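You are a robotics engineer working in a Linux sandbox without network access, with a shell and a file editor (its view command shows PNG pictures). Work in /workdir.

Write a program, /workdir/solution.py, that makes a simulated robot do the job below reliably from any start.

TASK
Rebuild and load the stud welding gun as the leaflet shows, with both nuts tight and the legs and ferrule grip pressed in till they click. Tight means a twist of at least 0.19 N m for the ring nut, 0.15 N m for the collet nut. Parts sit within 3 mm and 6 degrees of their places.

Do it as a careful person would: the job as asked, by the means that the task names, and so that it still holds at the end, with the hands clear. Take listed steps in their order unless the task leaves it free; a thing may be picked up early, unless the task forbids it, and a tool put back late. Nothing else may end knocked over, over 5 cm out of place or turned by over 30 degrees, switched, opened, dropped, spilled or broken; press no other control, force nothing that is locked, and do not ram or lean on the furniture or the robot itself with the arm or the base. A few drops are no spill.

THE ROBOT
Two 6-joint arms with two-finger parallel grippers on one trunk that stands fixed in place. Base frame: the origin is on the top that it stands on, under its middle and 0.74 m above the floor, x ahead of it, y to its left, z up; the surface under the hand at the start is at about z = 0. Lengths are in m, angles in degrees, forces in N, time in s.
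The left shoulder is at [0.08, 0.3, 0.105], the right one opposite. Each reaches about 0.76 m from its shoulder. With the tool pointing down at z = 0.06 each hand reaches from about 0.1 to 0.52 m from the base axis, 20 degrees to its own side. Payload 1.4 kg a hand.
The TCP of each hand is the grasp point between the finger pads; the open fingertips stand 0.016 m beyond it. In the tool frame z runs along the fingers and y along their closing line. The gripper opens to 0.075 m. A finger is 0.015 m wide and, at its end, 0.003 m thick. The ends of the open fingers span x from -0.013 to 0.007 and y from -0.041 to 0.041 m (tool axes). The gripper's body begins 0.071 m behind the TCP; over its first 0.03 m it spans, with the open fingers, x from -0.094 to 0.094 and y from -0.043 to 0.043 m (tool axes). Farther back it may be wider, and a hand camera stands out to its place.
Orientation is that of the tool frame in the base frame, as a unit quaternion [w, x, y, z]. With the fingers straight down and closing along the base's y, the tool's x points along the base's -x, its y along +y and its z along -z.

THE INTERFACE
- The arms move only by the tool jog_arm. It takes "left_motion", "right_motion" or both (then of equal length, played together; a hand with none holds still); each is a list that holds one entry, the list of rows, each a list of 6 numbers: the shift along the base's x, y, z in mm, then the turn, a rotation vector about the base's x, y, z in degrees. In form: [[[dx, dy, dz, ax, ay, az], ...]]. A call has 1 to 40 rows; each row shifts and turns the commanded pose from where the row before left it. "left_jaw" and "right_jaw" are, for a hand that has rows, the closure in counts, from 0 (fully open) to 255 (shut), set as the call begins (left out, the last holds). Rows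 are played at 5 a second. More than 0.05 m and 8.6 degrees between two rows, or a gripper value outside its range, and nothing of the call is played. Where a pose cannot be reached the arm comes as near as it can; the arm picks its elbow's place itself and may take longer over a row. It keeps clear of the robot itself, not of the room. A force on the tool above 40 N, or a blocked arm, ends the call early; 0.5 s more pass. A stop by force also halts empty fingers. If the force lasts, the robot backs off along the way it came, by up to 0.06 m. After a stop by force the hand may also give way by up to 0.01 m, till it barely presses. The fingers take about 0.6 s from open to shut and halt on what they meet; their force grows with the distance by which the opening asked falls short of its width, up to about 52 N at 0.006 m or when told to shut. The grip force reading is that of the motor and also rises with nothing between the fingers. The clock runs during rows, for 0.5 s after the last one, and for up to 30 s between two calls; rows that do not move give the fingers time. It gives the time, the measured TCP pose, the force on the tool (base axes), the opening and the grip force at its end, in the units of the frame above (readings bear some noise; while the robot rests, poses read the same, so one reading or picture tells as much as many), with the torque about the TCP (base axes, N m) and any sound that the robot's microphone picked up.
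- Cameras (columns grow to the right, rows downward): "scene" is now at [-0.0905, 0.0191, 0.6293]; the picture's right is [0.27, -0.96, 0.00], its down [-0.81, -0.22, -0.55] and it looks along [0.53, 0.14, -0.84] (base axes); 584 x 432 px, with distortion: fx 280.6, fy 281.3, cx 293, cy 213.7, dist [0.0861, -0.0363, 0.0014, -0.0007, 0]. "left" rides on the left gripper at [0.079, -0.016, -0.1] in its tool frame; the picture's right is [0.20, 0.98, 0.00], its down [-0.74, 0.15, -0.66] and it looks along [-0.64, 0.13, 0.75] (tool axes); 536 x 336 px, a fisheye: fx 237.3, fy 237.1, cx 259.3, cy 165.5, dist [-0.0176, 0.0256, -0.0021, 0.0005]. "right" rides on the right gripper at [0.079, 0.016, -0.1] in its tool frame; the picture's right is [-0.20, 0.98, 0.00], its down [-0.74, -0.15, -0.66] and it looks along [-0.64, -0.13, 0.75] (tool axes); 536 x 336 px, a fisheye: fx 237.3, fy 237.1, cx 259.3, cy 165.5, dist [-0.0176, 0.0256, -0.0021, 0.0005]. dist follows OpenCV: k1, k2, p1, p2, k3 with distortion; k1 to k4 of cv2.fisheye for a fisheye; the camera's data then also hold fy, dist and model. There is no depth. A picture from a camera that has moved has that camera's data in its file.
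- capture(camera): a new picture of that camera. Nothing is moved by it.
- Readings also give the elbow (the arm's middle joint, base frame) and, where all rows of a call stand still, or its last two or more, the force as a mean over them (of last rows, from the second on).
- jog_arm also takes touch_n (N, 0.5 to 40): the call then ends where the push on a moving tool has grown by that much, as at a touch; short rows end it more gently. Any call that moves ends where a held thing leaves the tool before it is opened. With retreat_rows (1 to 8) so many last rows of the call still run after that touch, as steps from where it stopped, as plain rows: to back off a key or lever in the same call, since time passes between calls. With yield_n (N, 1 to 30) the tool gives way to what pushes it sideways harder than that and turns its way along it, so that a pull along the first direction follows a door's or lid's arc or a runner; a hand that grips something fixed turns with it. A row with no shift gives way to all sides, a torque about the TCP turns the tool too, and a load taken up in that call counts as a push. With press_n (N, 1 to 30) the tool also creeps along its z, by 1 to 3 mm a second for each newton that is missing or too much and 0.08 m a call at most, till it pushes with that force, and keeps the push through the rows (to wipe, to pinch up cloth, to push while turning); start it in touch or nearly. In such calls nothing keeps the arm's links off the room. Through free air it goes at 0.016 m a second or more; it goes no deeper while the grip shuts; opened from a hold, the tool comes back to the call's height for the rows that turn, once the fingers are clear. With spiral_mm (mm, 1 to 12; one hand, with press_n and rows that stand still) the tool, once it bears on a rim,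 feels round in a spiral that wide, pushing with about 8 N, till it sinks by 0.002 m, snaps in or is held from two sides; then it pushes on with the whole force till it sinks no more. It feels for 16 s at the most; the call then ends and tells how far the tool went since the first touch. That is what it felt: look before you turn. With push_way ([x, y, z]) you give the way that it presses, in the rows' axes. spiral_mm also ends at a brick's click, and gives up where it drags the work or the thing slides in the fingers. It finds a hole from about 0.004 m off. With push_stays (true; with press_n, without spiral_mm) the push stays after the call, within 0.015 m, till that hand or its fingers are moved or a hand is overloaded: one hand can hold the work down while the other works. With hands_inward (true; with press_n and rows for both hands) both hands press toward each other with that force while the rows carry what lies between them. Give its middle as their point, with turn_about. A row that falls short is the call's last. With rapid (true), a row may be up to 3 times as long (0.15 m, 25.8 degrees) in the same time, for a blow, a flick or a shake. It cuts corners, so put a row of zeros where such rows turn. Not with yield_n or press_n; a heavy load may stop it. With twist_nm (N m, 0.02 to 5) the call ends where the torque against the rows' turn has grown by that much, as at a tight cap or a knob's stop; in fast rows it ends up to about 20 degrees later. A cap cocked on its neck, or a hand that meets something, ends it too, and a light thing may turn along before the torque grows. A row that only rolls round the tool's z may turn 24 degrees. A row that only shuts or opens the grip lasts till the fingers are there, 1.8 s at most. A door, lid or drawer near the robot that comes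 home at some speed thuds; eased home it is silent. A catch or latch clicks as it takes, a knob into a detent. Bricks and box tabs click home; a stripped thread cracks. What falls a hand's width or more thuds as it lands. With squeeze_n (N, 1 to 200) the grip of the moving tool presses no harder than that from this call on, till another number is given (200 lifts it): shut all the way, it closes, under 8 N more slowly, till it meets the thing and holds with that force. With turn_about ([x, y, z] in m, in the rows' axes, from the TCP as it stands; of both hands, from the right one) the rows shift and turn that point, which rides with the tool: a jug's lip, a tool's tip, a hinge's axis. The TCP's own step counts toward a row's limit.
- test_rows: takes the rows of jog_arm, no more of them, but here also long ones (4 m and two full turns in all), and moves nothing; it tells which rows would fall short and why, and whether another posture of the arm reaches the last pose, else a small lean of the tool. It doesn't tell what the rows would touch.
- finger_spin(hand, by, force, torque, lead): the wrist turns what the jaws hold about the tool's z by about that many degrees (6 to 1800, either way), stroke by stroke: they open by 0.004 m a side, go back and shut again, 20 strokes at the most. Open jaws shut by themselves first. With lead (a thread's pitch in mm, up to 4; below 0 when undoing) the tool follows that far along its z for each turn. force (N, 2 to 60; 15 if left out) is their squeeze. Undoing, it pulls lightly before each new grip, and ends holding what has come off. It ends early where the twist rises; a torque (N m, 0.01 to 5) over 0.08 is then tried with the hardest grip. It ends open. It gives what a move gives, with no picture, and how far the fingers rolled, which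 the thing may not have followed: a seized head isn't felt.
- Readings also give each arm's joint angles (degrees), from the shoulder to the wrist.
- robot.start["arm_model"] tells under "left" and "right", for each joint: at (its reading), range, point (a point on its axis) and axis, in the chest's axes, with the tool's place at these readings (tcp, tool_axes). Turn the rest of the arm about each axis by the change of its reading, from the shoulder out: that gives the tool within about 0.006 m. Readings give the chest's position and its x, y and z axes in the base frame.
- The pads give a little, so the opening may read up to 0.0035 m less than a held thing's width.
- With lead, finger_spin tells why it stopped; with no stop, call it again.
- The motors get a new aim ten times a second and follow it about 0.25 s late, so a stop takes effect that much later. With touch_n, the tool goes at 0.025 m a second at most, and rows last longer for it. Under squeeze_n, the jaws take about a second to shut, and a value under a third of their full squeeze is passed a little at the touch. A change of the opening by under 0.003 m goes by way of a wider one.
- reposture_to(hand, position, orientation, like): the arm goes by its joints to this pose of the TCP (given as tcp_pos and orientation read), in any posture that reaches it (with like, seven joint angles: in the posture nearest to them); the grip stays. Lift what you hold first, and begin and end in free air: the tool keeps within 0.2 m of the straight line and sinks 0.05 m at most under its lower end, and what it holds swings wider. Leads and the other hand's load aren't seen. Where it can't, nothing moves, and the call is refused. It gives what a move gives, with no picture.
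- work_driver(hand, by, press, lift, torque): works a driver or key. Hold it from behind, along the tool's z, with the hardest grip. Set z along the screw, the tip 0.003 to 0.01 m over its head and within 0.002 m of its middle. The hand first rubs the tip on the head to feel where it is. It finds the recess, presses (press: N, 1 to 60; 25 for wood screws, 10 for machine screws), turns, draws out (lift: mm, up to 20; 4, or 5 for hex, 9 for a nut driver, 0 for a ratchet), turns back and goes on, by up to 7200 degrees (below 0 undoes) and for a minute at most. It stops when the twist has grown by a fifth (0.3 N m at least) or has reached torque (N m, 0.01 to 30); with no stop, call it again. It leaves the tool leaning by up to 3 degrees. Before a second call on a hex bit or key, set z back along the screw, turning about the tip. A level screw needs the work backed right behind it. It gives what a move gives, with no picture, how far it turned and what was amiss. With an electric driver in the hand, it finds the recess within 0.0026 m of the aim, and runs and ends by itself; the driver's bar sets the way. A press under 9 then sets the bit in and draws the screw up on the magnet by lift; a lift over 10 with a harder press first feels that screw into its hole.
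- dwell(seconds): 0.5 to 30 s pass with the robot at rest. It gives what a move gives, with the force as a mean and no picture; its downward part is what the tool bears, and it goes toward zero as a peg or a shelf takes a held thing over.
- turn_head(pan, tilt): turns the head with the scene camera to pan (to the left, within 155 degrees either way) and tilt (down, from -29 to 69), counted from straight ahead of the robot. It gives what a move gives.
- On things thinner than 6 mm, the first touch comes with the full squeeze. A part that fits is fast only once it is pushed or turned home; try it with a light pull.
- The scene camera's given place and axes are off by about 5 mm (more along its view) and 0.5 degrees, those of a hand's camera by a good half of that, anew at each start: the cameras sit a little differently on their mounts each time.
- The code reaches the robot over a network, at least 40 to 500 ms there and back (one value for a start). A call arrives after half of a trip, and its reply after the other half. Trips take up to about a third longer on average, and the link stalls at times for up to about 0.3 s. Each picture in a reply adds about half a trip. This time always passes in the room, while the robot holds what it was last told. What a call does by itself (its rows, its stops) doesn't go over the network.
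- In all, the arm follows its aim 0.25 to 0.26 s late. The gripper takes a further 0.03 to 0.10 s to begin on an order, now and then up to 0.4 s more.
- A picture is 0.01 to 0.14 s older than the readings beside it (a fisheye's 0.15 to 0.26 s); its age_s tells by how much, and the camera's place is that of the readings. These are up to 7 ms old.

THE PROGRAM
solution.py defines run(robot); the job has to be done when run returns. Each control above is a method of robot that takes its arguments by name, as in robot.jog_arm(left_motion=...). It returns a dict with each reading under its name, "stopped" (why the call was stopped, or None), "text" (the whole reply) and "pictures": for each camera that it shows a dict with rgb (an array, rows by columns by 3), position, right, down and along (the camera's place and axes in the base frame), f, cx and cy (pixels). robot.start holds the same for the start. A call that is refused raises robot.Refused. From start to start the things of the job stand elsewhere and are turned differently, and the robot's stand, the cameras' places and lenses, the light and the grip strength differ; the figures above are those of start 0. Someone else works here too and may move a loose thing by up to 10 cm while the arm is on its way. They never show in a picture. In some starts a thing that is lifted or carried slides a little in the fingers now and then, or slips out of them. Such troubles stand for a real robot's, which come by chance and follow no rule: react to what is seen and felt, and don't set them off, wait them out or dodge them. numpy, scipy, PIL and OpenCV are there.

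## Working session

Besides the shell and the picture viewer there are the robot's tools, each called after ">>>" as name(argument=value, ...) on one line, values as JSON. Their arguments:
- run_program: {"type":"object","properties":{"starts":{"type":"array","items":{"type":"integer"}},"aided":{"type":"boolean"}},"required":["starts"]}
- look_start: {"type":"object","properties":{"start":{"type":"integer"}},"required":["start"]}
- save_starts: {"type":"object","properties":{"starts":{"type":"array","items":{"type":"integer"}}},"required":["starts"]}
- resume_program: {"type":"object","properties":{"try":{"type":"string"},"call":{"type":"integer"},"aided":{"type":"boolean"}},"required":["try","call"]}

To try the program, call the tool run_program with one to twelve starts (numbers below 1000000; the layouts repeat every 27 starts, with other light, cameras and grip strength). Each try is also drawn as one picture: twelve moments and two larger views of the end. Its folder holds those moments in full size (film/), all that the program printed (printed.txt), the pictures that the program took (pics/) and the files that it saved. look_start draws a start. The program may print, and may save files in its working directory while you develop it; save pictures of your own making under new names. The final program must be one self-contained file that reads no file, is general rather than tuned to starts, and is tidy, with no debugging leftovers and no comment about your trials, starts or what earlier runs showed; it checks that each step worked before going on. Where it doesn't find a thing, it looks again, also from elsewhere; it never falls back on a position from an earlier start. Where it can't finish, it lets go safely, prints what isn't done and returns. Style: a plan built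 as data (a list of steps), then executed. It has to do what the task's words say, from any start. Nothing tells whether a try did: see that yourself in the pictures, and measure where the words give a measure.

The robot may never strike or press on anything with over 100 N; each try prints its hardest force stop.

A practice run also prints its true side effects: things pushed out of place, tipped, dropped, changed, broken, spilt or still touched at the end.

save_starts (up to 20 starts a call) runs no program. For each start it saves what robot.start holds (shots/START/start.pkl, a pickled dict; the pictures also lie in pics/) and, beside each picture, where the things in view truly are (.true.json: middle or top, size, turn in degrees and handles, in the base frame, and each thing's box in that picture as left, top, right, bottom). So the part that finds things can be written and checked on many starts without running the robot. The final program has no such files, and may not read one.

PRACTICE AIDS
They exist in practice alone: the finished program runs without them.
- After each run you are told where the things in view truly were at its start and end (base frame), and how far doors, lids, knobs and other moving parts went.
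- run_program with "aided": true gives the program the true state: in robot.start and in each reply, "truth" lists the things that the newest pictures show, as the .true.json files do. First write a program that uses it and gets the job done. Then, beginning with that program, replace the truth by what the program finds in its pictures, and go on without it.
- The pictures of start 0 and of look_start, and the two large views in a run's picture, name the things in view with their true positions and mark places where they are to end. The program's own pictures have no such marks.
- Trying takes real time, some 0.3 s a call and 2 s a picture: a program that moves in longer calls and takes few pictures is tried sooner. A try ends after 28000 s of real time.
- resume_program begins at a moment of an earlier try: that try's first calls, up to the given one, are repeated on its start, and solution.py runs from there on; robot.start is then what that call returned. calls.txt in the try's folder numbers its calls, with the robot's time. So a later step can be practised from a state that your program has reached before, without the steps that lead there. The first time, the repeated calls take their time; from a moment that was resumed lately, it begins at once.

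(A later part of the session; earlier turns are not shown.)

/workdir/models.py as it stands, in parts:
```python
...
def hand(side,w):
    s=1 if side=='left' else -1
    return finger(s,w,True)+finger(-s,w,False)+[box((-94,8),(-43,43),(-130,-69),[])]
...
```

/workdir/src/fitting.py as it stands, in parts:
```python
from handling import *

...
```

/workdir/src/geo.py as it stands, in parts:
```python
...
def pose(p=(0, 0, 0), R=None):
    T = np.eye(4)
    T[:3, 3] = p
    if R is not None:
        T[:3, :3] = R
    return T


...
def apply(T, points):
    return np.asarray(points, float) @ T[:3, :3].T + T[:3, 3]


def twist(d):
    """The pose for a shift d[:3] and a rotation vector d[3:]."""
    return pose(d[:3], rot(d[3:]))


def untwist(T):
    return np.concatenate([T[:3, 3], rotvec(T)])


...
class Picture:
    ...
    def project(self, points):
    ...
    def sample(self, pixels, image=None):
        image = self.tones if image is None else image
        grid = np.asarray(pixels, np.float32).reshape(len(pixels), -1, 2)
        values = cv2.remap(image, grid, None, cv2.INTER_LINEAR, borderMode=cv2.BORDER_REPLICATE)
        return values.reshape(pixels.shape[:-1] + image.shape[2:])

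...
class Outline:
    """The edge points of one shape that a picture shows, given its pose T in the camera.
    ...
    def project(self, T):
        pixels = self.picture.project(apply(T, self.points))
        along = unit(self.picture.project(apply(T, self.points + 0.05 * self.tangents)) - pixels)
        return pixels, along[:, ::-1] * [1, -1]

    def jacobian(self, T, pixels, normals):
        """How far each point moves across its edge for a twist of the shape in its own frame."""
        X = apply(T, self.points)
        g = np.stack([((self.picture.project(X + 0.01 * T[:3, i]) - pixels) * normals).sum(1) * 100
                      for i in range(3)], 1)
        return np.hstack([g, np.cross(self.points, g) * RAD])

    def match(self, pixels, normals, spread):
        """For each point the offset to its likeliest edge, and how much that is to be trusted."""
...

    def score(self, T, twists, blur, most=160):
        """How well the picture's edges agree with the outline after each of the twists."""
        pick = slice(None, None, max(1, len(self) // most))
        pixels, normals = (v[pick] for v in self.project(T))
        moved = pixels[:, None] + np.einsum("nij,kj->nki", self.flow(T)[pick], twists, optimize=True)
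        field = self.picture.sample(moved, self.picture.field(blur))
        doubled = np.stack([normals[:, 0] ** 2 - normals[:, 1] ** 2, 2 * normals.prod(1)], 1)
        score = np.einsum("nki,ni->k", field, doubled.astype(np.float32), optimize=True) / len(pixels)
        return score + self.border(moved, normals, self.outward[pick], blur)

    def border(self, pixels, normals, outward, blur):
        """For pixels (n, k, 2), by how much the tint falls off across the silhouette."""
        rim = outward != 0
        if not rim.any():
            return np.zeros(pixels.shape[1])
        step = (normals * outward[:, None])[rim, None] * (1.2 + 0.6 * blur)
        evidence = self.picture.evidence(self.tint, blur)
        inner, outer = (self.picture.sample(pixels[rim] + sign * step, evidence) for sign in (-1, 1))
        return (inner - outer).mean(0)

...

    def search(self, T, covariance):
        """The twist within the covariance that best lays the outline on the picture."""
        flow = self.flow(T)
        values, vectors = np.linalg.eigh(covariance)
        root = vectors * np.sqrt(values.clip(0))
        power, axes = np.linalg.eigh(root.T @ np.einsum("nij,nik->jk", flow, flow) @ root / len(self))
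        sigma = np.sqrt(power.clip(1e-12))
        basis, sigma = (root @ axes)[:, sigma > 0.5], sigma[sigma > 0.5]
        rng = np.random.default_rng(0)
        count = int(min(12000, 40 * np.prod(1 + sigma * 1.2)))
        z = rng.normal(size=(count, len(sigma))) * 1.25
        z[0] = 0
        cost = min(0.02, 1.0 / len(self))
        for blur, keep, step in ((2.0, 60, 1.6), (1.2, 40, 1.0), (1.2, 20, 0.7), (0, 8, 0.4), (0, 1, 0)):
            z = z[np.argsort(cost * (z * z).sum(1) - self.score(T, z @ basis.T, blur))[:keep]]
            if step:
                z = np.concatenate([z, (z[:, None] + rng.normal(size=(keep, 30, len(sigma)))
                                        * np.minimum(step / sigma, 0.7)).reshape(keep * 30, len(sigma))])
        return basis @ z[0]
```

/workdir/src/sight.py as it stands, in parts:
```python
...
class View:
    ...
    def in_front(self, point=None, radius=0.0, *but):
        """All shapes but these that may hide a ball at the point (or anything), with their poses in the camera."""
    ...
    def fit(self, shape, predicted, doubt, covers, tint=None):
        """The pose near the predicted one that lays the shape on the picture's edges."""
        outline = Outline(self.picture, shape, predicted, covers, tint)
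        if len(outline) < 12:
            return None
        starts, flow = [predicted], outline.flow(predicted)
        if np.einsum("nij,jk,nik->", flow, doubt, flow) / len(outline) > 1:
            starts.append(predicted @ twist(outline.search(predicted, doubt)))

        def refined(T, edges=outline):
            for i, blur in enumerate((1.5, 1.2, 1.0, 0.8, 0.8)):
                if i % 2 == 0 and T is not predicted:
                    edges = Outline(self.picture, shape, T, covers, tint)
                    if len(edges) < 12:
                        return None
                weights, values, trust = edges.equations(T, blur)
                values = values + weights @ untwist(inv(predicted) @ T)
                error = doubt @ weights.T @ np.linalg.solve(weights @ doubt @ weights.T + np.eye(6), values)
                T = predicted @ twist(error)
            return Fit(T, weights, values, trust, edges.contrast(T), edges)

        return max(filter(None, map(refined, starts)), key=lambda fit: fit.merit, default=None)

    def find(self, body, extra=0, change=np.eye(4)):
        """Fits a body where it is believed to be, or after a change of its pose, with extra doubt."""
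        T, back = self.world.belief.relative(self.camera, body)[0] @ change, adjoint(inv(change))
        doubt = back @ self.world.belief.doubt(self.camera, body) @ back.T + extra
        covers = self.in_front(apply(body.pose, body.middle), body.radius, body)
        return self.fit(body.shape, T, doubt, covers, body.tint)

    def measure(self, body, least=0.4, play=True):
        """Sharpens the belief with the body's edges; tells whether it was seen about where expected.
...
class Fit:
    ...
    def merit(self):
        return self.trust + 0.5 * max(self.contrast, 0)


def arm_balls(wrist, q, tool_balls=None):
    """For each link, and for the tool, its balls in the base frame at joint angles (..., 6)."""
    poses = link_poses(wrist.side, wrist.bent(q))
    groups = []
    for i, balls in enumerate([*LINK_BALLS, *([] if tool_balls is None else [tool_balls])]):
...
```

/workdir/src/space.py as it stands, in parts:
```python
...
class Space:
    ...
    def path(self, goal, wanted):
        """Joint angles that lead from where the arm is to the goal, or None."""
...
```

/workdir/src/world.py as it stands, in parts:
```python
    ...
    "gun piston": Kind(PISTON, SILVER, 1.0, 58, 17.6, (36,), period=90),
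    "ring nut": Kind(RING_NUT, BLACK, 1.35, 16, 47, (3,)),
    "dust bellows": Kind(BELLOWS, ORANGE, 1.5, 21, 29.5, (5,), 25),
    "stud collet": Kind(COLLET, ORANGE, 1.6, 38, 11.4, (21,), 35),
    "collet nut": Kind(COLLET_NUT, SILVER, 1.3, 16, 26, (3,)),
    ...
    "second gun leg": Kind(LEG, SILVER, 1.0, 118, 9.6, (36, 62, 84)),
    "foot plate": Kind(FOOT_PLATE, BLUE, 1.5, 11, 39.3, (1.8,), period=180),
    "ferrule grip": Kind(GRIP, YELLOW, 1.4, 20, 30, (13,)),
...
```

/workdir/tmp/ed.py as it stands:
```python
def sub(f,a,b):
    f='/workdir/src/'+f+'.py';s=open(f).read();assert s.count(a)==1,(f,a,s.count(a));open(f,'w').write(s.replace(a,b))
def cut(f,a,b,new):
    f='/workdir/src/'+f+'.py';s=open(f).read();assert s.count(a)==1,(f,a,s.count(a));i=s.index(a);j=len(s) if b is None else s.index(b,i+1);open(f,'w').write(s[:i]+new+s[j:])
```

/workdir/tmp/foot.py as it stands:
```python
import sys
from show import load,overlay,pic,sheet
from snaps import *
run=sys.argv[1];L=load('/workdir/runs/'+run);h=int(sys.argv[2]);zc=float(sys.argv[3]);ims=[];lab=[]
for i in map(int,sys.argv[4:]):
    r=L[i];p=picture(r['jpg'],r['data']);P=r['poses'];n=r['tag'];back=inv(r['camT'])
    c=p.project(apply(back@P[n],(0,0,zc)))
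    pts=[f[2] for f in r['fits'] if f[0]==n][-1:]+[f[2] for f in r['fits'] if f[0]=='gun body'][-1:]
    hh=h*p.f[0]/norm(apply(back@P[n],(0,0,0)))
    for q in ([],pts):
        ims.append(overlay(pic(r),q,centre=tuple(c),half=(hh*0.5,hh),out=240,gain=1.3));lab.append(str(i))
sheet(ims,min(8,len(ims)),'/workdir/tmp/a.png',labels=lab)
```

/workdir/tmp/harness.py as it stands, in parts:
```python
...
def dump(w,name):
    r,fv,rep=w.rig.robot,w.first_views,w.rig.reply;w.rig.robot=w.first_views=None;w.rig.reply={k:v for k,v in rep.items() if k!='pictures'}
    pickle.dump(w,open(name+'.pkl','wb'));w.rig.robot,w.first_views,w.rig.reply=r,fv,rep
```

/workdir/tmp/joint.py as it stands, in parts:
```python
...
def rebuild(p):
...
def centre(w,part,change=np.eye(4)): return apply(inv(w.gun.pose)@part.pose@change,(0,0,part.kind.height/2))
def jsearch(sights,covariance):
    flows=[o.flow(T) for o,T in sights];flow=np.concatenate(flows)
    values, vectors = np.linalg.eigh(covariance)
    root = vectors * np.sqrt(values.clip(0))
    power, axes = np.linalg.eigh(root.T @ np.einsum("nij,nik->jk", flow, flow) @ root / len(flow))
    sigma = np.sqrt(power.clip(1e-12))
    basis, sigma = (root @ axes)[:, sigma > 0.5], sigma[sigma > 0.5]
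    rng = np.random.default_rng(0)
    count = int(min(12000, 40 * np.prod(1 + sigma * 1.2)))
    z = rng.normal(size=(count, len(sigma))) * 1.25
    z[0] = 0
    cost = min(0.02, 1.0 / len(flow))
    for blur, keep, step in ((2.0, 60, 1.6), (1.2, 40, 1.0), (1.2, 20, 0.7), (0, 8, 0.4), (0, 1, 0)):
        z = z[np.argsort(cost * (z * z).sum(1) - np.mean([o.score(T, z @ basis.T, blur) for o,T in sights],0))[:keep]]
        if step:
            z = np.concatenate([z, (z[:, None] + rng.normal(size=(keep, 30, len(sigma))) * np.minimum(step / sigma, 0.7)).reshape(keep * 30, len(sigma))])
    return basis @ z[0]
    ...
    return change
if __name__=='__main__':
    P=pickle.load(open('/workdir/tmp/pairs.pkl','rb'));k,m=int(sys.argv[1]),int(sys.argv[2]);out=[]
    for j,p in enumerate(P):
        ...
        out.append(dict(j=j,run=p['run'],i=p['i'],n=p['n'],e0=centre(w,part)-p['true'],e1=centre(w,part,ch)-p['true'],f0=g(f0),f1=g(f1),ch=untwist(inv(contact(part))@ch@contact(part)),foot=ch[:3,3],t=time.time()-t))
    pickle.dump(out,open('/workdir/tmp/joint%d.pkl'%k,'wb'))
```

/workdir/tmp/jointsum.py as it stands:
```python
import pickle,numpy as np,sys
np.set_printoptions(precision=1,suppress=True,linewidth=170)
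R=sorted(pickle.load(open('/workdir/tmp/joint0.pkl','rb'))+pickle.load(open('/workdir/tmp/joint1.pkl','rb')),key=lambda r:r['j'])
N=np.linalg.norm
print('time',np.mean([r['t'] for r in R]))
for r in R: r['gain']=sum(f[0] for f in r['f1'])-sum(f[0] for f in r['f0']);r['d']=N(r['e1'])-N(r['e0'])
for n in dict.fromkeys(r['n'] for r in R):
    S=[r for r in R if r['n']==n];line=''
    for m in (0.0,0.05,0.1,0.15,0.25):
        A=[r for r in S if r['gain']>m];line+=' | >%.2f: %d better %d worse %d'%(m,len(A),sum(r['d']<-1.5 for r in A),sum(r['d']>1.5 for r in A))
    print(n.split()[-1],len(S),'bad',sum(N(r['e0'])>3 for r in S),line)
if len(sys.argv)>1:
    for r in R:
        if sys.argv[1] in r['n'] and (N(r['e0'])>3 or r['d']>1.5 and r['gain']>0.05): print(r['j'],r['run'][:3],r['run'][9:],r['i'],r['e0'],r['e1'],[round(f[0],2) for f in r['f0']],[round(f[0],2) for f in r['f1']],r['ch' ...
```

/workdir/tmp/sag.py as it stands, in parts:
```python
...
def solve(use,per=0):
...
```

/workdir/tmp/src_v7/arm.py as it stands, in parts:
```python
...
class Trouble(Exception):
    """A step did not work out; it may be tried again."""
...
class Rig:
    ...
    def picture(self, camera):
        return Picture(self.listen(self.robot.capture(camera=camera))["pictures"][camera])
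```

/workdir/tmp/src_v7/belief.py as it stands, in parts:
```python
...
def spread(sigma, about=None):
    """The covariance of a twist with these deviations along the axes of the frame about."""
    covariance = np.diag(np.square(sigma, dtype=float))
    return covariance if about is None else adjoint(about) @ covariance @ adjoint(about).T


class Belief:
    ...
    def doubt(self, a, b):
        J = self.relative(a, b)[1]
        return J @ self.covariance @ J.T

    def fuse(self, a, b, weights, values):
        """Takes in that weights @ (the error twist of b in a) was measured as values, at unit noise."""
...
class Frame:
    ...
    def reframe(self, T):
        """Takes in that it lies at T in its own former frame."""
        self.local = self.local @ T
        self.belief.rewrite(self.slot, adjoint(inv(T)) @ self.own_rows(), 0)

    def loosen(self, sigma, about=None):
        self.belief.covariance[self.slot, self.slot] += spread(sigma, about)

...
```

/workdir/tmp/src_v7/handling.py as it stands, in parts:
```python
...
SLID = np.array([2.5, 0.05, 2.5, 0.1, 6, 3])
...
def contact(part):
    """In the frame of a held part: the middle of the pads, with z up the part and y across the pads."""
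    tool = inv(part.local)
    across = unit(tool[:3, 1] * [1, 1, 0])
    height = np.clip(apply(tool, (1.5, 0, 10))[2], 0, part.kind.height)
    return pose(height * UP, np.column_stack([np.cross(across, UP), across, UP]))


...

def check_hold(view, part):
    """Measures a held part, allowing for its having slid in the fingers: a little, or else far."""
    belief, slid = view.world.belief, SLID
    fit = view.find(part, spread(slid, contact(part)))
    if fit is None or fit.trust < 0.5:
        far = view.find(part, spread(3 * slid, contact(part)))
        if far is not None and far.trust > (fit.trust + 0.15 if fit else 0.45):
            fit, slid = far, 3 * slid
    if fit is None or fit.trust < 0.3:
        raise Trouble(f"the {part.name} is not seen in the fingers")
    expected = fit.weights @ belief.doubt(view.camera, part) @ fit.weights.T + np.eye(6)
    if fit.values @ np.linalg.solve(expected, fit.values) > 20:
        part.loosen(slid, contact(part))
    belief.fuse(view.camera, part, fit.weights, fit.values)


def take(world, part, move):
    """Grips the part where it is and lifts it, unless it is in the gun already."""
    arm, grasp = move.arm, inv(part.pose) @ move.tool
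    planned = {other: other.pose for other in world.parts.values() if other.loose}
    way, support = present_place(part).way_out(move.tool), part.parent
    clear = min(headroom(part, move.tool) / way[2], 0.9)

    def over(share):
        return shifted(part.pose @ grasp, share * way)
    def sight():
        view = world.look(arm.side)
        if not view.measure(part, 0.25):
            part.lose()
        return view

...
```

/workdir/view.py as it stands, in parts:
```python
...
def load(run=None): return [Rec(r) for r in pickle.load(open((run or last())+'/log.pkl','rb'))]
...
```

```bash
cd /workdir; cat > tmp/joint2.py <<'EOF'
from joint import *
def lever(o,T,cov):
    px,nm=o.project(T);J=o.jacobian(T,px,nm)
    H=cov-cov@J.T@np.linalg.solve(J@cov@J.T+np.eye(len(J))*4,J@cov)
    w=np.einsum('ni,ij,nj->n',J,H,J);w=w/w.sum()
    w=np.minimum(w,6/len(w));return 0.7*w/w.sum()+0.3/len(w)
def score(o,T,tw,blur,w):
    pick=slice(None,None,max(1,len(o)//160));px,nm=(v[pick] for v in o.project(T));w=w[pick]/w[pick].sum()
    moved=px[:,None]+np.einsum("nij,kj->nki",o.flow(T)[pick],tw,optimize=True)
    field=o.picture.sample(moved,o.picture.field(blur));d=np.stack([nm[:,0]**2-nm[:,1]**2,2*nm.prod(1)],1)*w[:,None]
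    return np.einsum("nki,ni->k",field,d.astype(np.float32),optimize=True)+o.border(moved,nm,o.outward[pick],blur)
def jsearch(sights,covariance):
    flow=np.concatenate([o.flow(T) for o,T in sights]);W=[lever(o,T,covariance) for o,T in sights]
    values, vectors = np.linalg.eigh(covariance)
    root = vectors * np.sqrt(values.clip(0))
    power, axes = np.linalg.eigh(root.T @ np.einsum("nij,nik->jk", flow, flow) @ root / len(flow))
    sigma = np.sqrt(power.clip(1e-12))
    basis, sigma = (root @ axes)[:, sigma > 0.5], sigma[sigma > 0.5]
    rng = np.random.default_rng(0)
    count = int(min(12000, 40 * np.prod(1 + sigma * 1.2)))
    z = rng.normal(size=(count, len(sigma))) * 1.25
    z[0] = 0
    cost = min(0.02, 1.0 / len(flow))
    for blur, keep, step in ((2.0, 60, 1.6), (1.2, 40, 1.0), (1.2, 20, 0.7), (0, 8, 0.4), (0, 1, 0)):
        z = z[np.argsort(cost * (z * z).sum(1) - np.mean([score(o,T, z @ basis.T, blur,w) for (o,T),w in zip(sights,W)],0))[:keep]]
        if step:
            z = np.concatenate([z, (z[:, None] + rng.normal(size=(keep, 30, len(sigma))) * np.minimum(step / sigma, 0.7)).reshape(keep * 30, len(sigma))])
    return basis @ z[0]
def challenger(views,part,sig,rounds=2):
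    change=np.eye(4)
    for r in range(rounds):
        sights=[]
        for v in views:
            T=inv(v.camera.pose)@part.pose@change;o=Outline(v.picture,part.shape,T,v.in_front(apply(part.pose,part.middle),part.radius+15,part),part.tint)
            if len(o)>=12: sights.append((o,T))
        if not sights: return change
        change=change@twist(jsearch(sights,spread(np.array(sig)/(1+2*r),inv(change)@contact(part))))
    return change
def wtrust(f,cov):
    o=f.outline;px,nm=o.project(f.pose);return float(o.match(px,nm,0.8)[1]@lever(o,f.pose,cov))+0.5*max(f.contrast,0)
if __name__=='__main__':
    P=pickle.load(open('/workdir/tmp/pairs.pkl','rb'));k,m=int(sys.argv[1]),int(sys.argv[2]);out=[]
    for j,p in enumerate(P):
        if j%m!=k or p['n'] in ('ring nut','foot plate','stud collet'): continue
        w,part,views=rebuild(p);t=time.time();sig=(4,.3,max(4,part.kind.height/10),.3,8,3);cov=spread(sig,contact(part))
        f0=[v.find(part) for v in views];ch=challenger(views,part,sig);f1=[v.find(part,0,ch) for v in views]
        g=lambda F:[(wtrust(f,cov),f.merit,len(f.outline)) if f else (0,0,0) for f in F]
        out.append(dict(j=j,run=p['run'],i=p['i'],n=p['n'],e0=centre(w,part)-p['true'],e1=centre(w,part,ch)-p['true'],f0=g(f0),f1=g(f1),ch=untwist(inv(contact(part))@ch@contact(part)),foot=ch[:3,3],t=time.time()-t))
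    pickle.dump(out,open('/workdir/tmp/joint%d.pkl'%k,'wb'))
EOF
time (./py tmp/joint2.py 0 2 & ./py tmp/joint2.py 1 2; wait); python3 tmp/jointsum.py leg | cut -c1-190 | head -75
```

```text
time 0.331215869495241
spring 95 bad 11  | >0.00: 68 better 7 worse 1 | >0.05: 28 better 6 worse 1 | >0.10: 12 better 4 worse 0 | >0.15: 9 better 4 worse 0 | >0.25: 1 better 1 worse 0
piston 134 bad 30  | >0.00: 89 better 15 worse 0 | >0.05: 16 better 8 worse 0 | >0.10: 4 better 3 worse 0 | >0.15: 0 better 0 worse 0 | >0.25: 0 better 0 worse 0
bellows 118 bad 11  | >0.00: 92 better 1 worse 3 | >0.05: 33 better 1 worse 3 | >0.10: 16 better 1 worse 3 | >0.15: 8 better 1 worse 3 | >0.25: 0 better 0 worse 0
nut 129 bad 7  | >0.00: 79 better 5 worse 0 | >0.05: 13 better 5 worse 0 | >0.10: 7 better 5 worse 0 | >0.15: 5 better 4 worse 0 | >0.25: 1 better 1 worse 0
stud 118 bad 29  | >0.00: 58 better 14 worse 0 | >0.05: 22 better 13 worse 0 | >0.10: 14 better 13 worse 0 | >0.15: 11 better 11 worse 0 | >0.25: 10 better 10 worse 0
leg 143 bad 30  | >0.00: 84 better 25 worse 5 | >0.05: 35 better 23 worse 0 | >0.10: 28 better 21 worse 0 | >0.15: 22 better 19 worse 0 | >0.25: 14 better 13 worse 0
leg 138 bad 21  | >0.00: 86 better 21 worse 5 | >0.05: 31 better 19 worse 2 | >0.10: 22 better 19 worse 2 | >0.15: 17 better 16 worse 1 | >0.25: 9 better 9 worse 0
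grip 85 bad 1  | >0.00: 61 better 0 worse 0 | >0.05: 13 better 0 worse 0 | >0.10: 2 better 0 worse 0 | >0.15: 1 better 0 worse 0 | >0.25: 0 better 0 worse 0
ferrule 77 bad 9  | >0.00: 49 better 0 worse 0 | >0.05: 8 better 0 worse 0 | >0.10: 1 better 0 worse 0 | >0.15: 0 better 0 worse 0 | >0.25: 0 better 0 worse 0
76 035 117 112 [ 1.3 -1.1 -3. ] [ 1.7  1.3 -3.1] [0.6, 0.45] [0.58, 0.53] [1.8 0.  2.7]
257 037 110 166 [-4.7 -3.  23.7] [-0.   0.1  0.1] [0.52, 0.59] [0.66, 0.73] [  2.9 -24.2   3. ]
258 037 110 170 [-2.3 -1.4 23.1] [-0.1  0.3  0.3] [0.48, 0.73] [0.66, 0.74] [  2.3 -22.8  -0.1]
259 037 110 172 [-1.6 -1.3 23. ] [0.2 0.2 0.4] [0.49, 0.78] [0.61, 0.79] [  1.  -22.7   0.4]
260 037 110 174 [-2.2 -1.3 22.2] [-0.5 -0.   0.2] [0.4, 0.62] [0.68, 0.74] [  2.8 -21.9  -0.1]
261 037 110 176 [-1.4 -1.8 16.8] [ 0.4 -0.6  0.2] [0.46, 0.74] [0.69, 0.73] [  2.4 -16.7   2.6]
262 037 110 178 [-1.2 -1.  13.1] [ 0.2  0.2 -0.1] [0.53, 0.72] [0.74, 0.72] [  2.2 -13.4   3.6]
266 037 110 186 [ 0.3  0.2 14.2] [0.9 0.3 0.3] [0.58, 0.54] [0.7, 0.73] [  2.4 -14.1   6.6]
267 037 110 188 [ 4.4  0.4 12.7] [ 1.5 -1.3 -1.8] [0.54, 0.64] [0.59, 0.82] [ -2.6 -14.5   1.7]
268 037 110 190 [0.7 1.1 7.3] [1.  1.1 0.3] [0.46, 0.46] [0.69, 0.8] [-0.1 -6.7 -4.5]
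269 037 110 192 [ 5.2  2.1 -0. ] [ 0.1 -0.7 -1. ] [0.75, 0.38] [0.76, 0.84] [-3.3 -1.5  3.9]
270 037 110 194 [-2.8 -1.7 -5.6] [-0.1 -0.4 -1.1] [0.56, 0.79] [0.77, 0.78] [ 1.6  5.  -0.4]
271 037 110 196 [ -1.3  -1.5 -14. ] [ -2.   -1.7 -11.4] [0.59, 0.68] [0.59, 0.73] [-2.6  2.2 -1.2]
272 037 110 198 [  0.9  -0.  -17.1] [ 0.8  0.2 -7.7] [0.62, 0.66] [0.62, 0.7] [-1.4  9.3 -1.2]
274 037 110 230 [-0.7  2.2 -2.7] [-0.4  0.2 -1.3] [0.83, 0.63] [0.84, 0.68] [ 2.1  1.5 -0.5]
362 040 205 115 [-4.  -0.6  0.5] [-0.9  0.6  0.8] [0.73, 0.19] [0.66, 0.61] [ 2.2  0.4 -4.8]
363 040 205 117 [-3.1 -0.3 -1.6] [-3.5 -0.5  0.2] [0.61, 0.51] [0.56, 0.53] [-2.7  1.6 -8.8]
365 040 205 121 [-4.6 -1.8  0.4] [-0.8 -0.5  0.3] [0.64, 0.22] [0.67, 0.53] [ 2.8  0.3 -5.6]
370 040 205 131 [-2.8 -1.1  1. ] [-0.2 -0.1 -4.5] [0.72, 0.29] [0.55, 0.72] [ 2.6 -5.3 -2.6]
371 040 205 133 [-3.4 -1.3  0.7] [-0.1 -0.1  0.6] [0.6, 0.42] [0.67, 0.46] [ 3.4 -0.2 -0.1]
372 040 205 135 [-3.7 -0.6  0.7] [-0.4  0.6 -1.3] [0.63, 0.12] [0.53, 0.69] [ 3.3 -1.8 -1.8]
376 040 205 143 [-4.  -0.5  0.6] [-4.1 -0.6  0.7] [0.7, 0.22] [0.7, 0.24] [-0.1  0.1  0.4]
377 040 205 145 [-3.5 -0.6  0.5] [-3.8 -0.7  0.6] [0.59, 0.41] [0.58, 0.42] [-0.4  0.1 -0.3]
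378 040 205 147 [-3.4 -1.   0.8] [-3.5 -1.   0.9] [0.64, 0.25] [0.64, 0.19] [-0.1  0.1  0.1]
379 040 205 149 [-4.3 -1.1  0.1] [-5.6 -1.5 12.3] [0.57, 0.32] [0.58, 0.32] [-1.3 12.1  2.2]
435 040 210 123 [-1.  -1.4  0.8] [ 0.7  1.7 -5.8] [0.7, 0.34] [0.53, 0.67] [ 4.1 -6.7  2.9]
540 040 236 106 [-3.5  0.7 22.8] [ 0.3 -0.8 -0.4] [0.48, 0.5] [0.7, 0.58] [  2.4 -23.3   2.3]
541 040 236 108 [-2.9  0.8 18.5] [ 0.4 -0.5 -0.7] [0.41, 0.51] [0.72, 0.88] [  2.3 -19.4   1.4]
542 040 236 110 [-2.5  0.6 10.5] [ 1.1 -0.8  0.1] [0.52, 0.28] [0.78, 0.56] [  4.1 -10.2   4.3]
647 041 252 101 [-4.   2.3 -0.5] [-0.1 -0.  -3.5] [0.75, 0.49] [0.51, 0.59] [ 3.5 -3.2  4.1]
842 043 247 112 [ 1.2  0.1 -3.4] [ 0.7  0.6 -5.6] [0.59, 0.49] [0.57, 0.52] [ 1.6 -2.1 -3.3]
1027 043 255 222 [-3.9 -0.9  0.7] [-4.2 -1.1  0.7] [0.77, 0.39] [0.78, 0.38] [-0.3 -0.   0.2]
1031 043 255 234 [-2.8 -1.   0.3] [-1.5 -0.3 -0.1] [0.77, 0.24] [0.74, 0.34] [ 1.7 -0.3  1.3]
1063 043 268 115 [2.4 2.2 0.7] [2.3 1.9 0.9] [0.69, 0.63] [0.7, 0.63] [0.1 0.2 0.8]
1064 043 268 118 [4.3 1.5 1.3] [4.4 2.3 1.7] [0.69, 0.6] [0.7, 0.6] [-1.   0.3  0.9]
1102 043 291 141 [-1.  -0.3  0.8] [-2.5 -3.1 18.5] [0.67, 0.31] [0.58, 0.59] [-3.7 17.8 -6.7]
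1267 047 323 114 [-0.   0.5 13.8] [-0.4 -0.  -0.2] [0.48, 0.6] [0.58, 0.8] [ -0.7 -14.   -3.2]
1268 047 323 116 [-0.6  0.6 13.7] [-0.3  0.6 -3.1] [0.41, 0.71] [0.42, 0.85] [ -0.2 -16.9  -2.1]
1269 047 323 118 [-2.9 -0.9 11.7] [-1.   0.6  0.3] [0.57, 0.23] [0.58, 0.75] [  3.  -11.   -4.5]
1270 047 323 120 [-2.6 -2.1 13.4] [0.1 0.1 0. ] [0.52, 0.6] [0.6, 0.82] [  2.7 -13.5  -1.7]
1271 047 323 122 [-1.1 -1.3 12.9] [ 0.6  0.1 -0.2] [0.53, 0.63] [0.64, 0.72] [  1.7 -13.2  -2.2]
1272 047 323 124 [-1.  -0.6 12.8] [ 0.5  0.6 -0.4] [0.52, 0.66] [0.6, 0.79] [  1.4 -13.2  -1.7]
1273 047 323 126 [-0.8 -1.  12.7] [ 0.1 -0.3 -0.5] [0.55, 0.67] [0.67, 0.82] [  0.5 -13.2  -1.9]
1274 047 323 128 [-0.9 -0.6 12.7] [ 0.1  0.4 -0.4] [0.55, 0.64] [0.69, 0.8] [  0.9 -13.1  -2. ]
1275 047 323 130 [-0.3 -0.6 13.1] [ 0.3 -0.1  0.2] [0.55, 0.69] [0.62, 0.79] [  0.5 -12.9  -1.2]
1276 047 323 132 [ 0.1 -1.  13. ] [ 0.5 -0.4  0.2] [0.56, 0.67] [0.64, 0.78] [  0.1 -12.8  -0.6]
1277 047 323 134 [ 1.3  0.1 12.7] [ 0.3 -0.5 -0.2] [0.54, 0.68] [0.7, 0.77] [ -1.1 -12.9   1.4]
1278 047 323 136 [ 0.7 -0.  12. ] [ 0.5  0.  -0.2] [0.59, 0.69] [0.72, 0.83] [ -0.3 -12.2  -0.4]
1279 047 323 138 [ 0.1 -0.9 12.4] [ 0.8 -0.2 -0.1] [0.57, 0.73] [0.75, 0.85] [  0.6 -12.5   0.3]
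1280 047 323 140 [ 0.7 -0.4 12.4] [ 0.9  0.  -0. ] [0.54, 0.73] [0.74, 0.8] [  0.6 -12.5   0.8]
1281 047 323 142 [-0.2 -0.9 12.3] [ 0.4 -0.3 -0. ] [0.6, 0.65] [0.69, 0.76] [  0.5 -12.4   1.2]
1282 047 323 144 [-0.  -0.7 12.2] [ 0.5 -0.1 -0.2] [0.61, 0.64] [0.68, 0.71] [  0.5 -12.4   1.6]
1283 047 323 146 [ 0.8  0.7 12.5] [1.1 0.3 0.4] [0.54, 0.75] [0.55, 0.85] [  0.9 -12.1   1.9]
real	3m43.250s
user	7m5.947s
sys	0m13.558s
```

```bash
cd /workdir; cat > tmp/e1.py <<'EOF'
import sys; sys.path.insert(0,'/workdir/tmp')
from ed import *
cut('geo','    def score(self','    def border','''    def leverage(self, T, covariance):
        """Weights for the points that let the few at a long shape's ends count as much as the many at its sides."""
        J = self.jacobian(T, *self.project(T))
        left = covariance @ np.linalg.inv(np.eye(6) + J.T @ J @ covariance / 4)
        weights = np.einsum("ni,ij,nj->n", J, left, J)
        weights = np.minimum(weights, 6 * weights.mean())
        return 0.7 * weights / weights.sum() + 0.3 / len(self)

    def score(self, T, twists, blur, weights, most=160):
        """How well the picture's edges agree with the outline after each of the twists."""
        pick = slice(None, None, max(1, len(self) // most))
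        pixels, normals = (v[pick] for v in self.project(T))
        moved = pixels[:, None] + np.einsum("nij,kj->nki", self.flow(T)[pick], twists, optimize=True)
        field = self.picture.sample(moved, self.picture.field(blur))
        doubled = np.stack([normals[:, 0] ** 2 - normals[:, 1] ** 2, 2 * normals.prod(1)]) * weights[pick]
        score = np.einsum("nki,in->k", field, doubled.astype(np.float32), optimize=True) / weights[pick].sum()
        return score + self.border(moved, normals, self.outward[pick], blur)

''')
cut('geo','''
    def search(self''',None,'''

def best_twist(sights, covariance, levered=False):
    """The twist within the covariance that best lays a shape on pictures; sights are its outlines and poses there."""
    flow = np.concatenate([outline.flow(T) for outline, T in sights])
    weights = [outline.leverage(T, covariance) if levered else np.ones(len(outline)) for outline, T in sights]
    values, vectors = np.linalg.eigh(covariance)
    root = vectors * np.sqrt(values.clip(0))
    power, axes = np.linalg.eigh(root.T @ np.einsum("nij,nik->jk", flow, flow) @ root / len(flow))
    sigma = np.sqrt(power.clip(1e-12))
    basis, sigma = (root @ axes)[:, sigma > 0.5], sigma[sigma > 0.5]
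    rng = np.random.default_rng(0)
    count = int(min(12000, 40 * np.prod(1 + sigma * 1.2)))
    z = rng.normal(size=(count, len(sigma))) * 1.25
    z[0] = 0
    cost = min(0.02, 1.0 / len(flow))
    for blur, keep, step in ((2.0, 60, 1.6), (1.2, 40, 1.0), (1.2, 20, 0.7), (0, 8, 0.4), (0, 1, 0)):
        score = np.mean([outline.score(T, z @ basis.T, blur, w) for (outline, T), w in zip(sights, weights)], 0)
        z = z[np.argsort(cost * (z * z).sum(1) - score)[:keep]]
        if step:
            z = np.concatenate([z, (z[:, None] + rng.normal(size=(keep, 30, len(sigma)))
                                    * np.minimum(step / sigma, 0.7)).reshape(keep * 30, len(sigma))])
    return basis @ z[0]
''')
sub('sight','outline.search(predicted, doubt)','best_twist([(outline, predicted)], doubt)')
sub('sight','''        return self.trust + 0.5 * max(self.contrast, 0)
''','''        return self.trust + 0.5 * max(self.contrast, 0)

    def levered_merit(self, covariance):
        """The merit with most weight on the points that tell poses within the covariance apart."""
        trust = self.outline.match(*self.outline.project(self.pose), 0.8)[1]
        return self.merit - self.trust + trust @ self.outline.leverage(self.pose, covariance)
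''')
cut('handling','def check_hold','def take','''def likeliest_slide(views, part, covariance, levered):
    """The change of a held part's pose that best suits all views."""
    change = np.eye(4)
    for share in 1, 1 / 9:
        poses = [inv(view.camera.pose) @ part.pose @ change for view in views]
        outlines = [Outline(view.picture, part.shape, T, view.in_front(None, 0, part), part.tint)
                    for view, T in zip(views, poses)]
        sights = [sight for sight in zip(outlines, poses) if len(sight[0]) >= 12]
        if sights:
            change = change @ twist(best_twist(sights, share * covariance, levered))
    return change


def reassess(views, part):
    """Takes in that a held part has slid far, where views bear this out; the first is that of its own hand."""
    far = spread([4, 0.3, max(4, part.kind.height / 10), 0.3, 8, 3], contact(part))

    def worth(change):
        fits = [view.find(part, 0, change) for view in views]
        merit = sum(weight * fit.levered_merit(far) for weight, fit in zip((2, 1), fits) if fit)
        return merit - 0.012 * max(change[2, 3], 0)

    change = max((likeliest_slide(views, part, far, levered) for levered in (False, True)), key=worth)
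    if worth(change) > worth(np.eye(4)) + 0.14:
        part.reframe(change)
        part.loosen(SLID / 2.5, contact(part))
        for view in reversed(views):
            view.measure(part, play=False)


def check_hold(view, part):
    """Measures a held part from its own hand, allowing for its having slid in the fingers."""
    belief = view.world.belief
    reassess([view], part)
    fit = view.find(part, spread(SLID, contact(part)))
    if fit is None or fit.trust < 0.3:
        raise Trouble(f"the {part.name} is not seen in the fingers")
    expected = fit.weights @ belief.doubt(view.camera, part) @ fit.weights.T + np.eye(6)
    if fit.values @ np.linalg.solve(expected, fit.values) > 20:
        part.loosen(SLID, contact(part))
    belief.fuse(view.camera, part, fit.weights, fit.values)


''')
EOF
python3 tmp/e1.py; cat > tmp/joint3.py <<'EOF'
from joint import *
import handling
P=pickle.load(open('/workdir/tmp/pairs.pkl','rb'));k,m=int(sys.argv[1]),int(sys.argv[2]);out=[]
for j,p in enumerate(P):
    if j%m!=k: continue
    r=dict(j=j,run=p['run'],i=p['i'],n=p['n'])
    for name,nv in ('one',1),('two',2):
        w,part,views=rebuild(p);t=time.time();r['e0']=centre(w,part)-p['true'];T=part.local
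        handling.reassess(views[:nv],part);r[name]=None if part.local is T else centre(w,part)-p['true'];r['t']=time.time()-t
    out.append(r)
pickle.dump(out,open('/workdir/tmp/joint%d.pkl'%k,'wb'))
EOF
cat > tmp/jointsum3.py <<'EOF'
import pickle,numpy as np,sys
np.set_printoptions(precision=1,suppress=True,linewidth=170)
R=sorted(pickle.load(open('/workdir/tmp/joint0.pkl','rb'))+pickle.load(open('/workdir/tmp/joint1.pkl','rb')),key=lambda r:r['j'])
N=np.linalg.norm
print('time',np.mean([r['t'] for r in R]))
for n in dict.fromkeys(r['n'] for r in R):
    S=[r for r in R if r['n']==n];line=''
    for k in 'one','two':
        D=[N(r[k])-N(r['e0']) for r in S if r[k] is not None];line+=' | %s: %d better %d worse %d left bad %d'%(k,len(D),sum(d<-1.5 for d in D),sum(d>1.5 for d in D),sum(N(r['e0'] if r[k] is None else r[k])>3 for r in S))
    print(n.split()[-1],len(S),'bad',sum(N(r['e0'])>3 for r in S),line)
for r in R:
    for k in 'one','two':
        if r[k] is not None and N(r[k])>N(r['e0'])+1.5: print(k,r['j'],r['n'],r['run'],r['i'],r['e0'],r[k])
EOF
(./py tmp/joint3.py 0 2 & ./py tmp/joint3.py 1 2; wait); python3 tmp/jointsum3.py
```

```text
Still running in the background as job /tmp/bash_jobs.1000/2bafca3e4d23 (pid 32525).
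```

```bash
cat /tmp/bash_jobs.1000/2bafca3e4d23/stdout /tmp/bash_jobs.1000/2bafca3e4d23/stderr | tail -50
```

```text
time 0.5208573531440168
spring 95 bad 11  | one: 0 better 0 worse 0 left bad 11 | two: 9 better 2 worse 0 left bad 8
piston 134 bad 30  | one: 0 better 0 worse 0 left bad 30 | two: 1 better 1 worse 0 left bad 29
nut 86 bad 0  | one: 0 better 0 worse 0 left bad 0 | two: 0 better 0 worse 0 left bad 0
bellows 118 bad 11  | one: 9 better 0 worse 0 left bad 12 | two: 10 better 0 worse 0 left bad 10
collet 87 bad 0  | one: 1 better 0 worse 0 left bad 0 | two: 0 better 0 worse 0 left bad 0
nut 129 bad 7  | one: 3 better 0 worse 1 left bad 7 | two: 7 better 5 worse 0 left bad 2
stud 118 bad 29  | one: 1 better 0 worse 0 left bad 29 | two: 13 better 11 worse 0 left bad 19
leg 143 bad 30  | one: 14 better 12 worse 0 left bad 20 | two: 27 better 23 worse 0 left bad 10
leg 138 bad 21  | one: 19 better 14 worse 0 left bad 6 | two: 20 better 19 worse 0 left bad 4
plate 82 bad 0  | one: 0 better 0 worse 0 left bad 0 | two: 0 better 0 worse 0 left bad 0
grip 85 bad 1  | one: 10 better 0 worse 0 left bad 2 | two: 4 better 0 worse 0 left bad 1
ferrule 77 bad 9  | one: 0 better 0 worse 0 left bad 9 | two: 1 better 0 worse 0 left bad 9
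one 1004 collet nut 043_start255 136 [-0.3 -0.2 -0.6] [-2.7  0.7 -0.5]
```

```bash
cd /workdir; cat > tmp/q.py <<'EOF'
import pickle,numpy as np,sys
np.set_printoptions(precision=1,suppress=True,linewidth=170)
R=sorted(pickle.load(open('/workdir/tmp/joint0.pkl','rb'))+pickle.load(open('/workdir/tmp/joint1.pkl','rb')),key=lambda r:r['j'])
N=np.linalg.norm
for n in sys.argv[1:]:
  print(n,' ; '.join('%d %s_%s %d %s'%(r['j'],r['run'][1:3],r['run'][9:],r['i'],r['e0'] if r['two'] is None else str(r['two'])+'*') for r in R if n in r['n'] and N(r['e0'] if r['two'] is None else r['two'])>3))
EOF
python3 tmp/q.py "weld stud" piston leg; ./py tmp/foot.py 047_start316 40 20 127 128 129 130 143 144 145 146
```

```text
weld stud 939 43_251 92 [-0.8  4.7  1.5] ; 1163 47_316 126 [-6.3  0.3  1.4] ; 1164 47_316 128 [-5.5 -0.1  1.3] ; 1165 47_316 130 [-6.9  0.2  1.7] ; 1166 47_316 132 [-7.2 -0.8  2.1] ; 1167 47_316 134 [-7.3  0.3  2.9] ; 1168 47_316 136 [-7.6 -0.6  3.2] ; 1169 47_316 138 [-7.6 -0.3  2.3] ; 1170 47_316 140 [-8.3 -0.2  3.1] ; 1171 47_316 142 [-7.7  0.3  2.6] ; 1172 47_316 144 [-7.3 -0.2  2.8] ; 1173 47_316 146 [-8.3  0.   3.2] ; 1174 47_316 148 [-8.4 -0.7  3.9] ; 1175 47_316 150 [-8.4 -0.5  2.7] ; 1176 47_316 152 [-8.5 -0.7  3.8] ; 1177 47_316 154 [-8.7 -0.5  3.7] ; 1178 47_316 156 [-8.8  0.2  3.4] ; 1180 47_316 162 [-7.8  0.1  2. ]* ; 1182 47_316 166 [-4.2 -0.1 -0.9]*
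piston 2 35_110 20 [-3.3  0.7  2.4] ; 3 35_110 22 [-3.1  0.8  2.5] ; 162 35_133 20 [-1.8  2.2 -1.9] ; 167 35_133 30 [ 0.8 -0.6 -3.3] ; 168 35_133 32 [ 1.  -0.4 -3.4] ; 169 35_133 34 [ 0.5 -0.9 -3.4] ; 170 35_133 36 [ 1.9 -2.3 -2.4] ; 176 35_133 48 [ 0.9 -0.9 -3.2] ; 177 35_133 50 [ 1.8 -2.1 -2.5] ; 178 35_133 52 [ 2.5 -2.5 -2.8] ; 179 35_133 54 [ 0.7 -0.1 -3.1] ; 180 35_133 56 [ 0.9 -1.  -3.1] ; 181 35_133 58 [ 1.9 -2.5 -2.9] ; 182 35_133 60 [ 1.4 -1.7 -2.2] ; 184 35_133 64 [ 1.3 -0.4 -2.7] ; 185 35_133 66 [ 1.  -0.3 -3.2] ; 186 35_133 70 [ 2.9 -2.8 -3.4] ; 189 35_133 76 [ 1.5 -0.7 -2.8] ; 190 35_133 78 [ 2.5 -2.2 -2.5] ; 193 35_133 84 [ 2.1 -2.6 -2.7] ; 194 35_133 86 [ 1.7 -2.3 -2.3] ; 197 35_133 92 [ 1.4 -1.8 -2.1] ; 198 35_133 94 [ 1.1 -2.  -2.4] ; 200 35_133 98 [ 1.5 -3.1 -2.7] ; 201 35_133 100 [ 0.7 -2.  -3. ] ; 202 35_133 102 [-0.4 -1.8 -3. ] ; 230 37_110 32 [-2.5  0.2  1.9] ; 803 43_246 20 [ 0.4  2.7 -2.3] ; 804 43_246 22 [ 0.4  3.2 -2.3]
leg 76 35_117 112 [ 1.3 -1.1 -3. ] ; 271 37_110 196 [ -1.3  -1.5 -14. ] ; 272 37_110 198 [  0.9  -0.  -17.1] ; 274 37_110 230 [-0.7  2.2 -2.7] ; 363 40_205 117 [-3.1 -0.3 -1.6] ; 377 40_205 145 [-3.5 -0.6  0.5] ; 378 40_205 147 [-3.4 -1.   0.8] ; 379 40_205 149 [-4.3 -1.1  0.1] ; 647 41_252 101 [-4.   2.3 -0.5] ; 842 43_247 112 [ 1.2  0.1 -3.4] ; 1027 43_255 222 [-3.9 -0.9  0.7] ; 1063 43_268 115 [2.4 2.2 0.7] ; 1064 43_268 118 [4.3 1.5 1.3] ; 1283 47_323 146 [ 0.8  0.7 12.5]
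```

View /workdir/tmp/a.png

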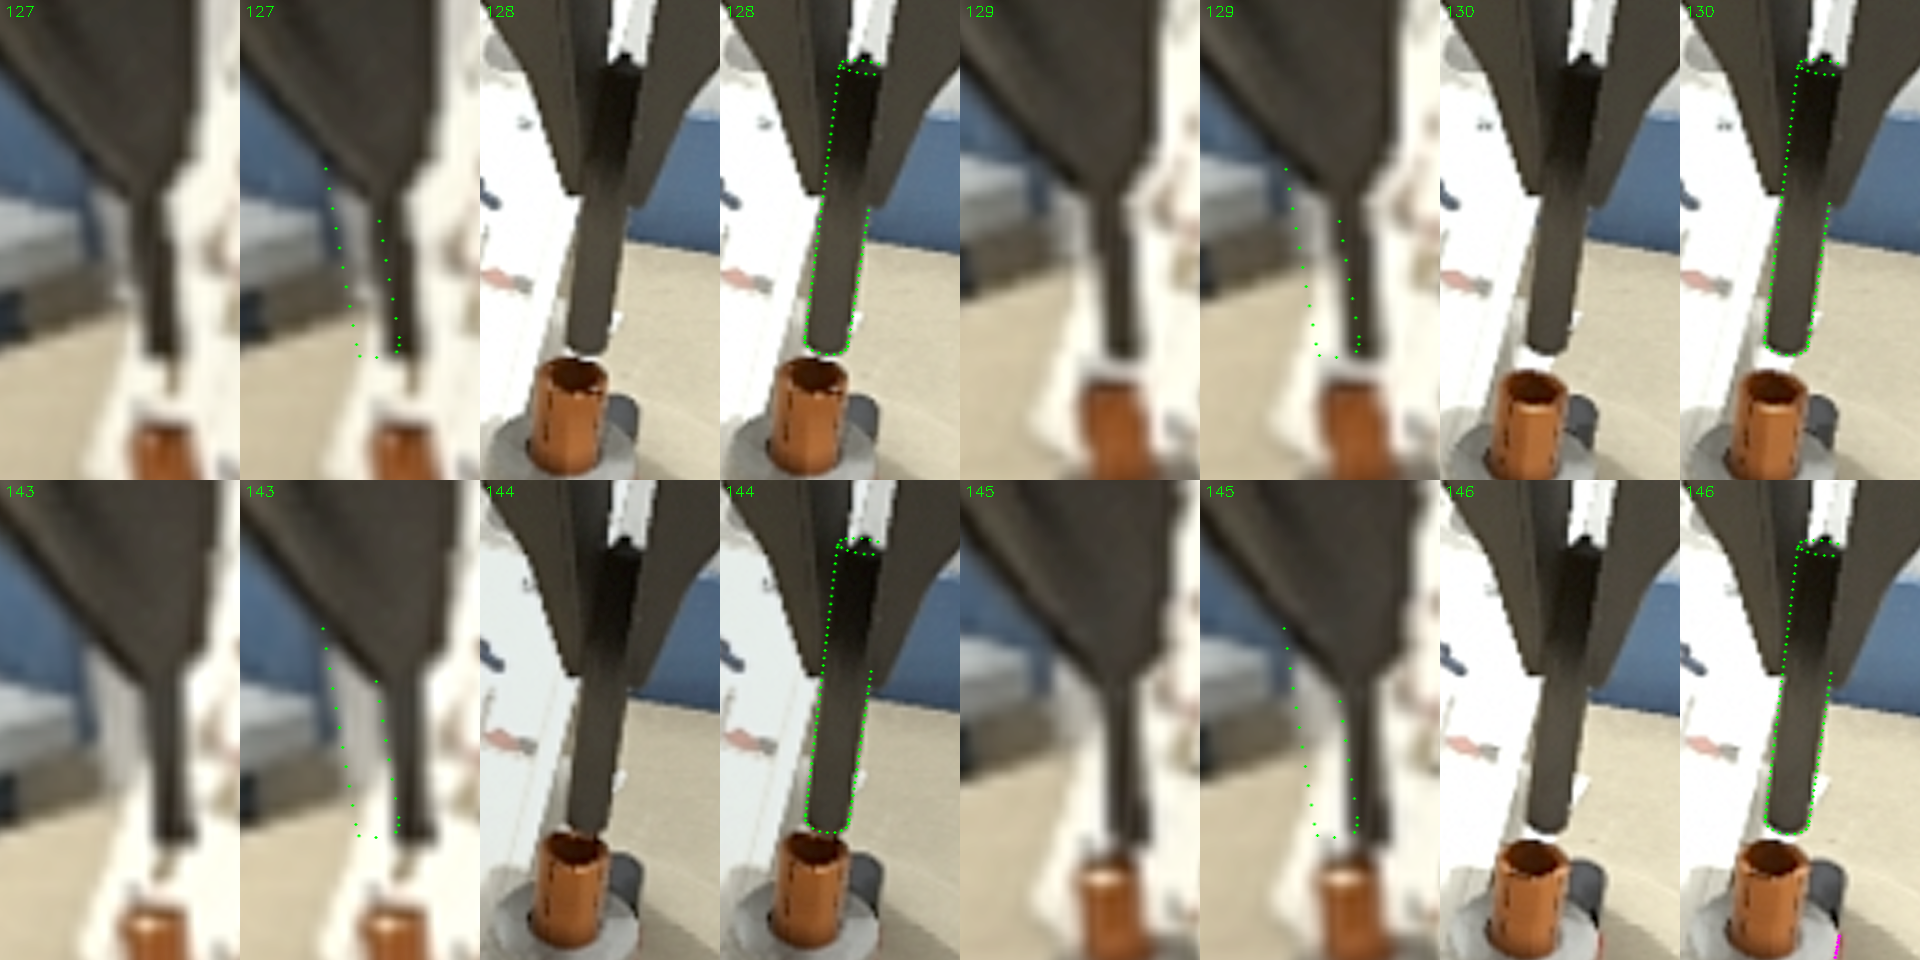

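```bash
cd /workdir && ls src && wc -l src/* && grep -n "def inspect" -A60 src/fitting.py | head -120
```

```text
__pycache__
arm.py
belief.py
fitting.py
fixtures.py
geo.py
grasps.py
handling.py
head.txt
kinematics.py
plan.py
screwing.py
search.py
sight.py
space.py
things.py
travel.py
world.py
      0 src/__pycache__
    190 src/arm.py
    159 src/belief.py
    232 src/fitting.py
    122 src/fixtures.py
    497 src/geo.py
    174 src/grasps.py
    179 src/handling.py
      5 src/head.txt
     93 src/kinematics.py
     71 src/plan.py
    129 src/screwing.py
    265 src/search.py
    167 src/sight.py
    139 src/space.py
    114 src/things.py
     85 src/travel.py
    141 src/world.py
   2762 totalwc: src/__pycache__: Is a directory
```

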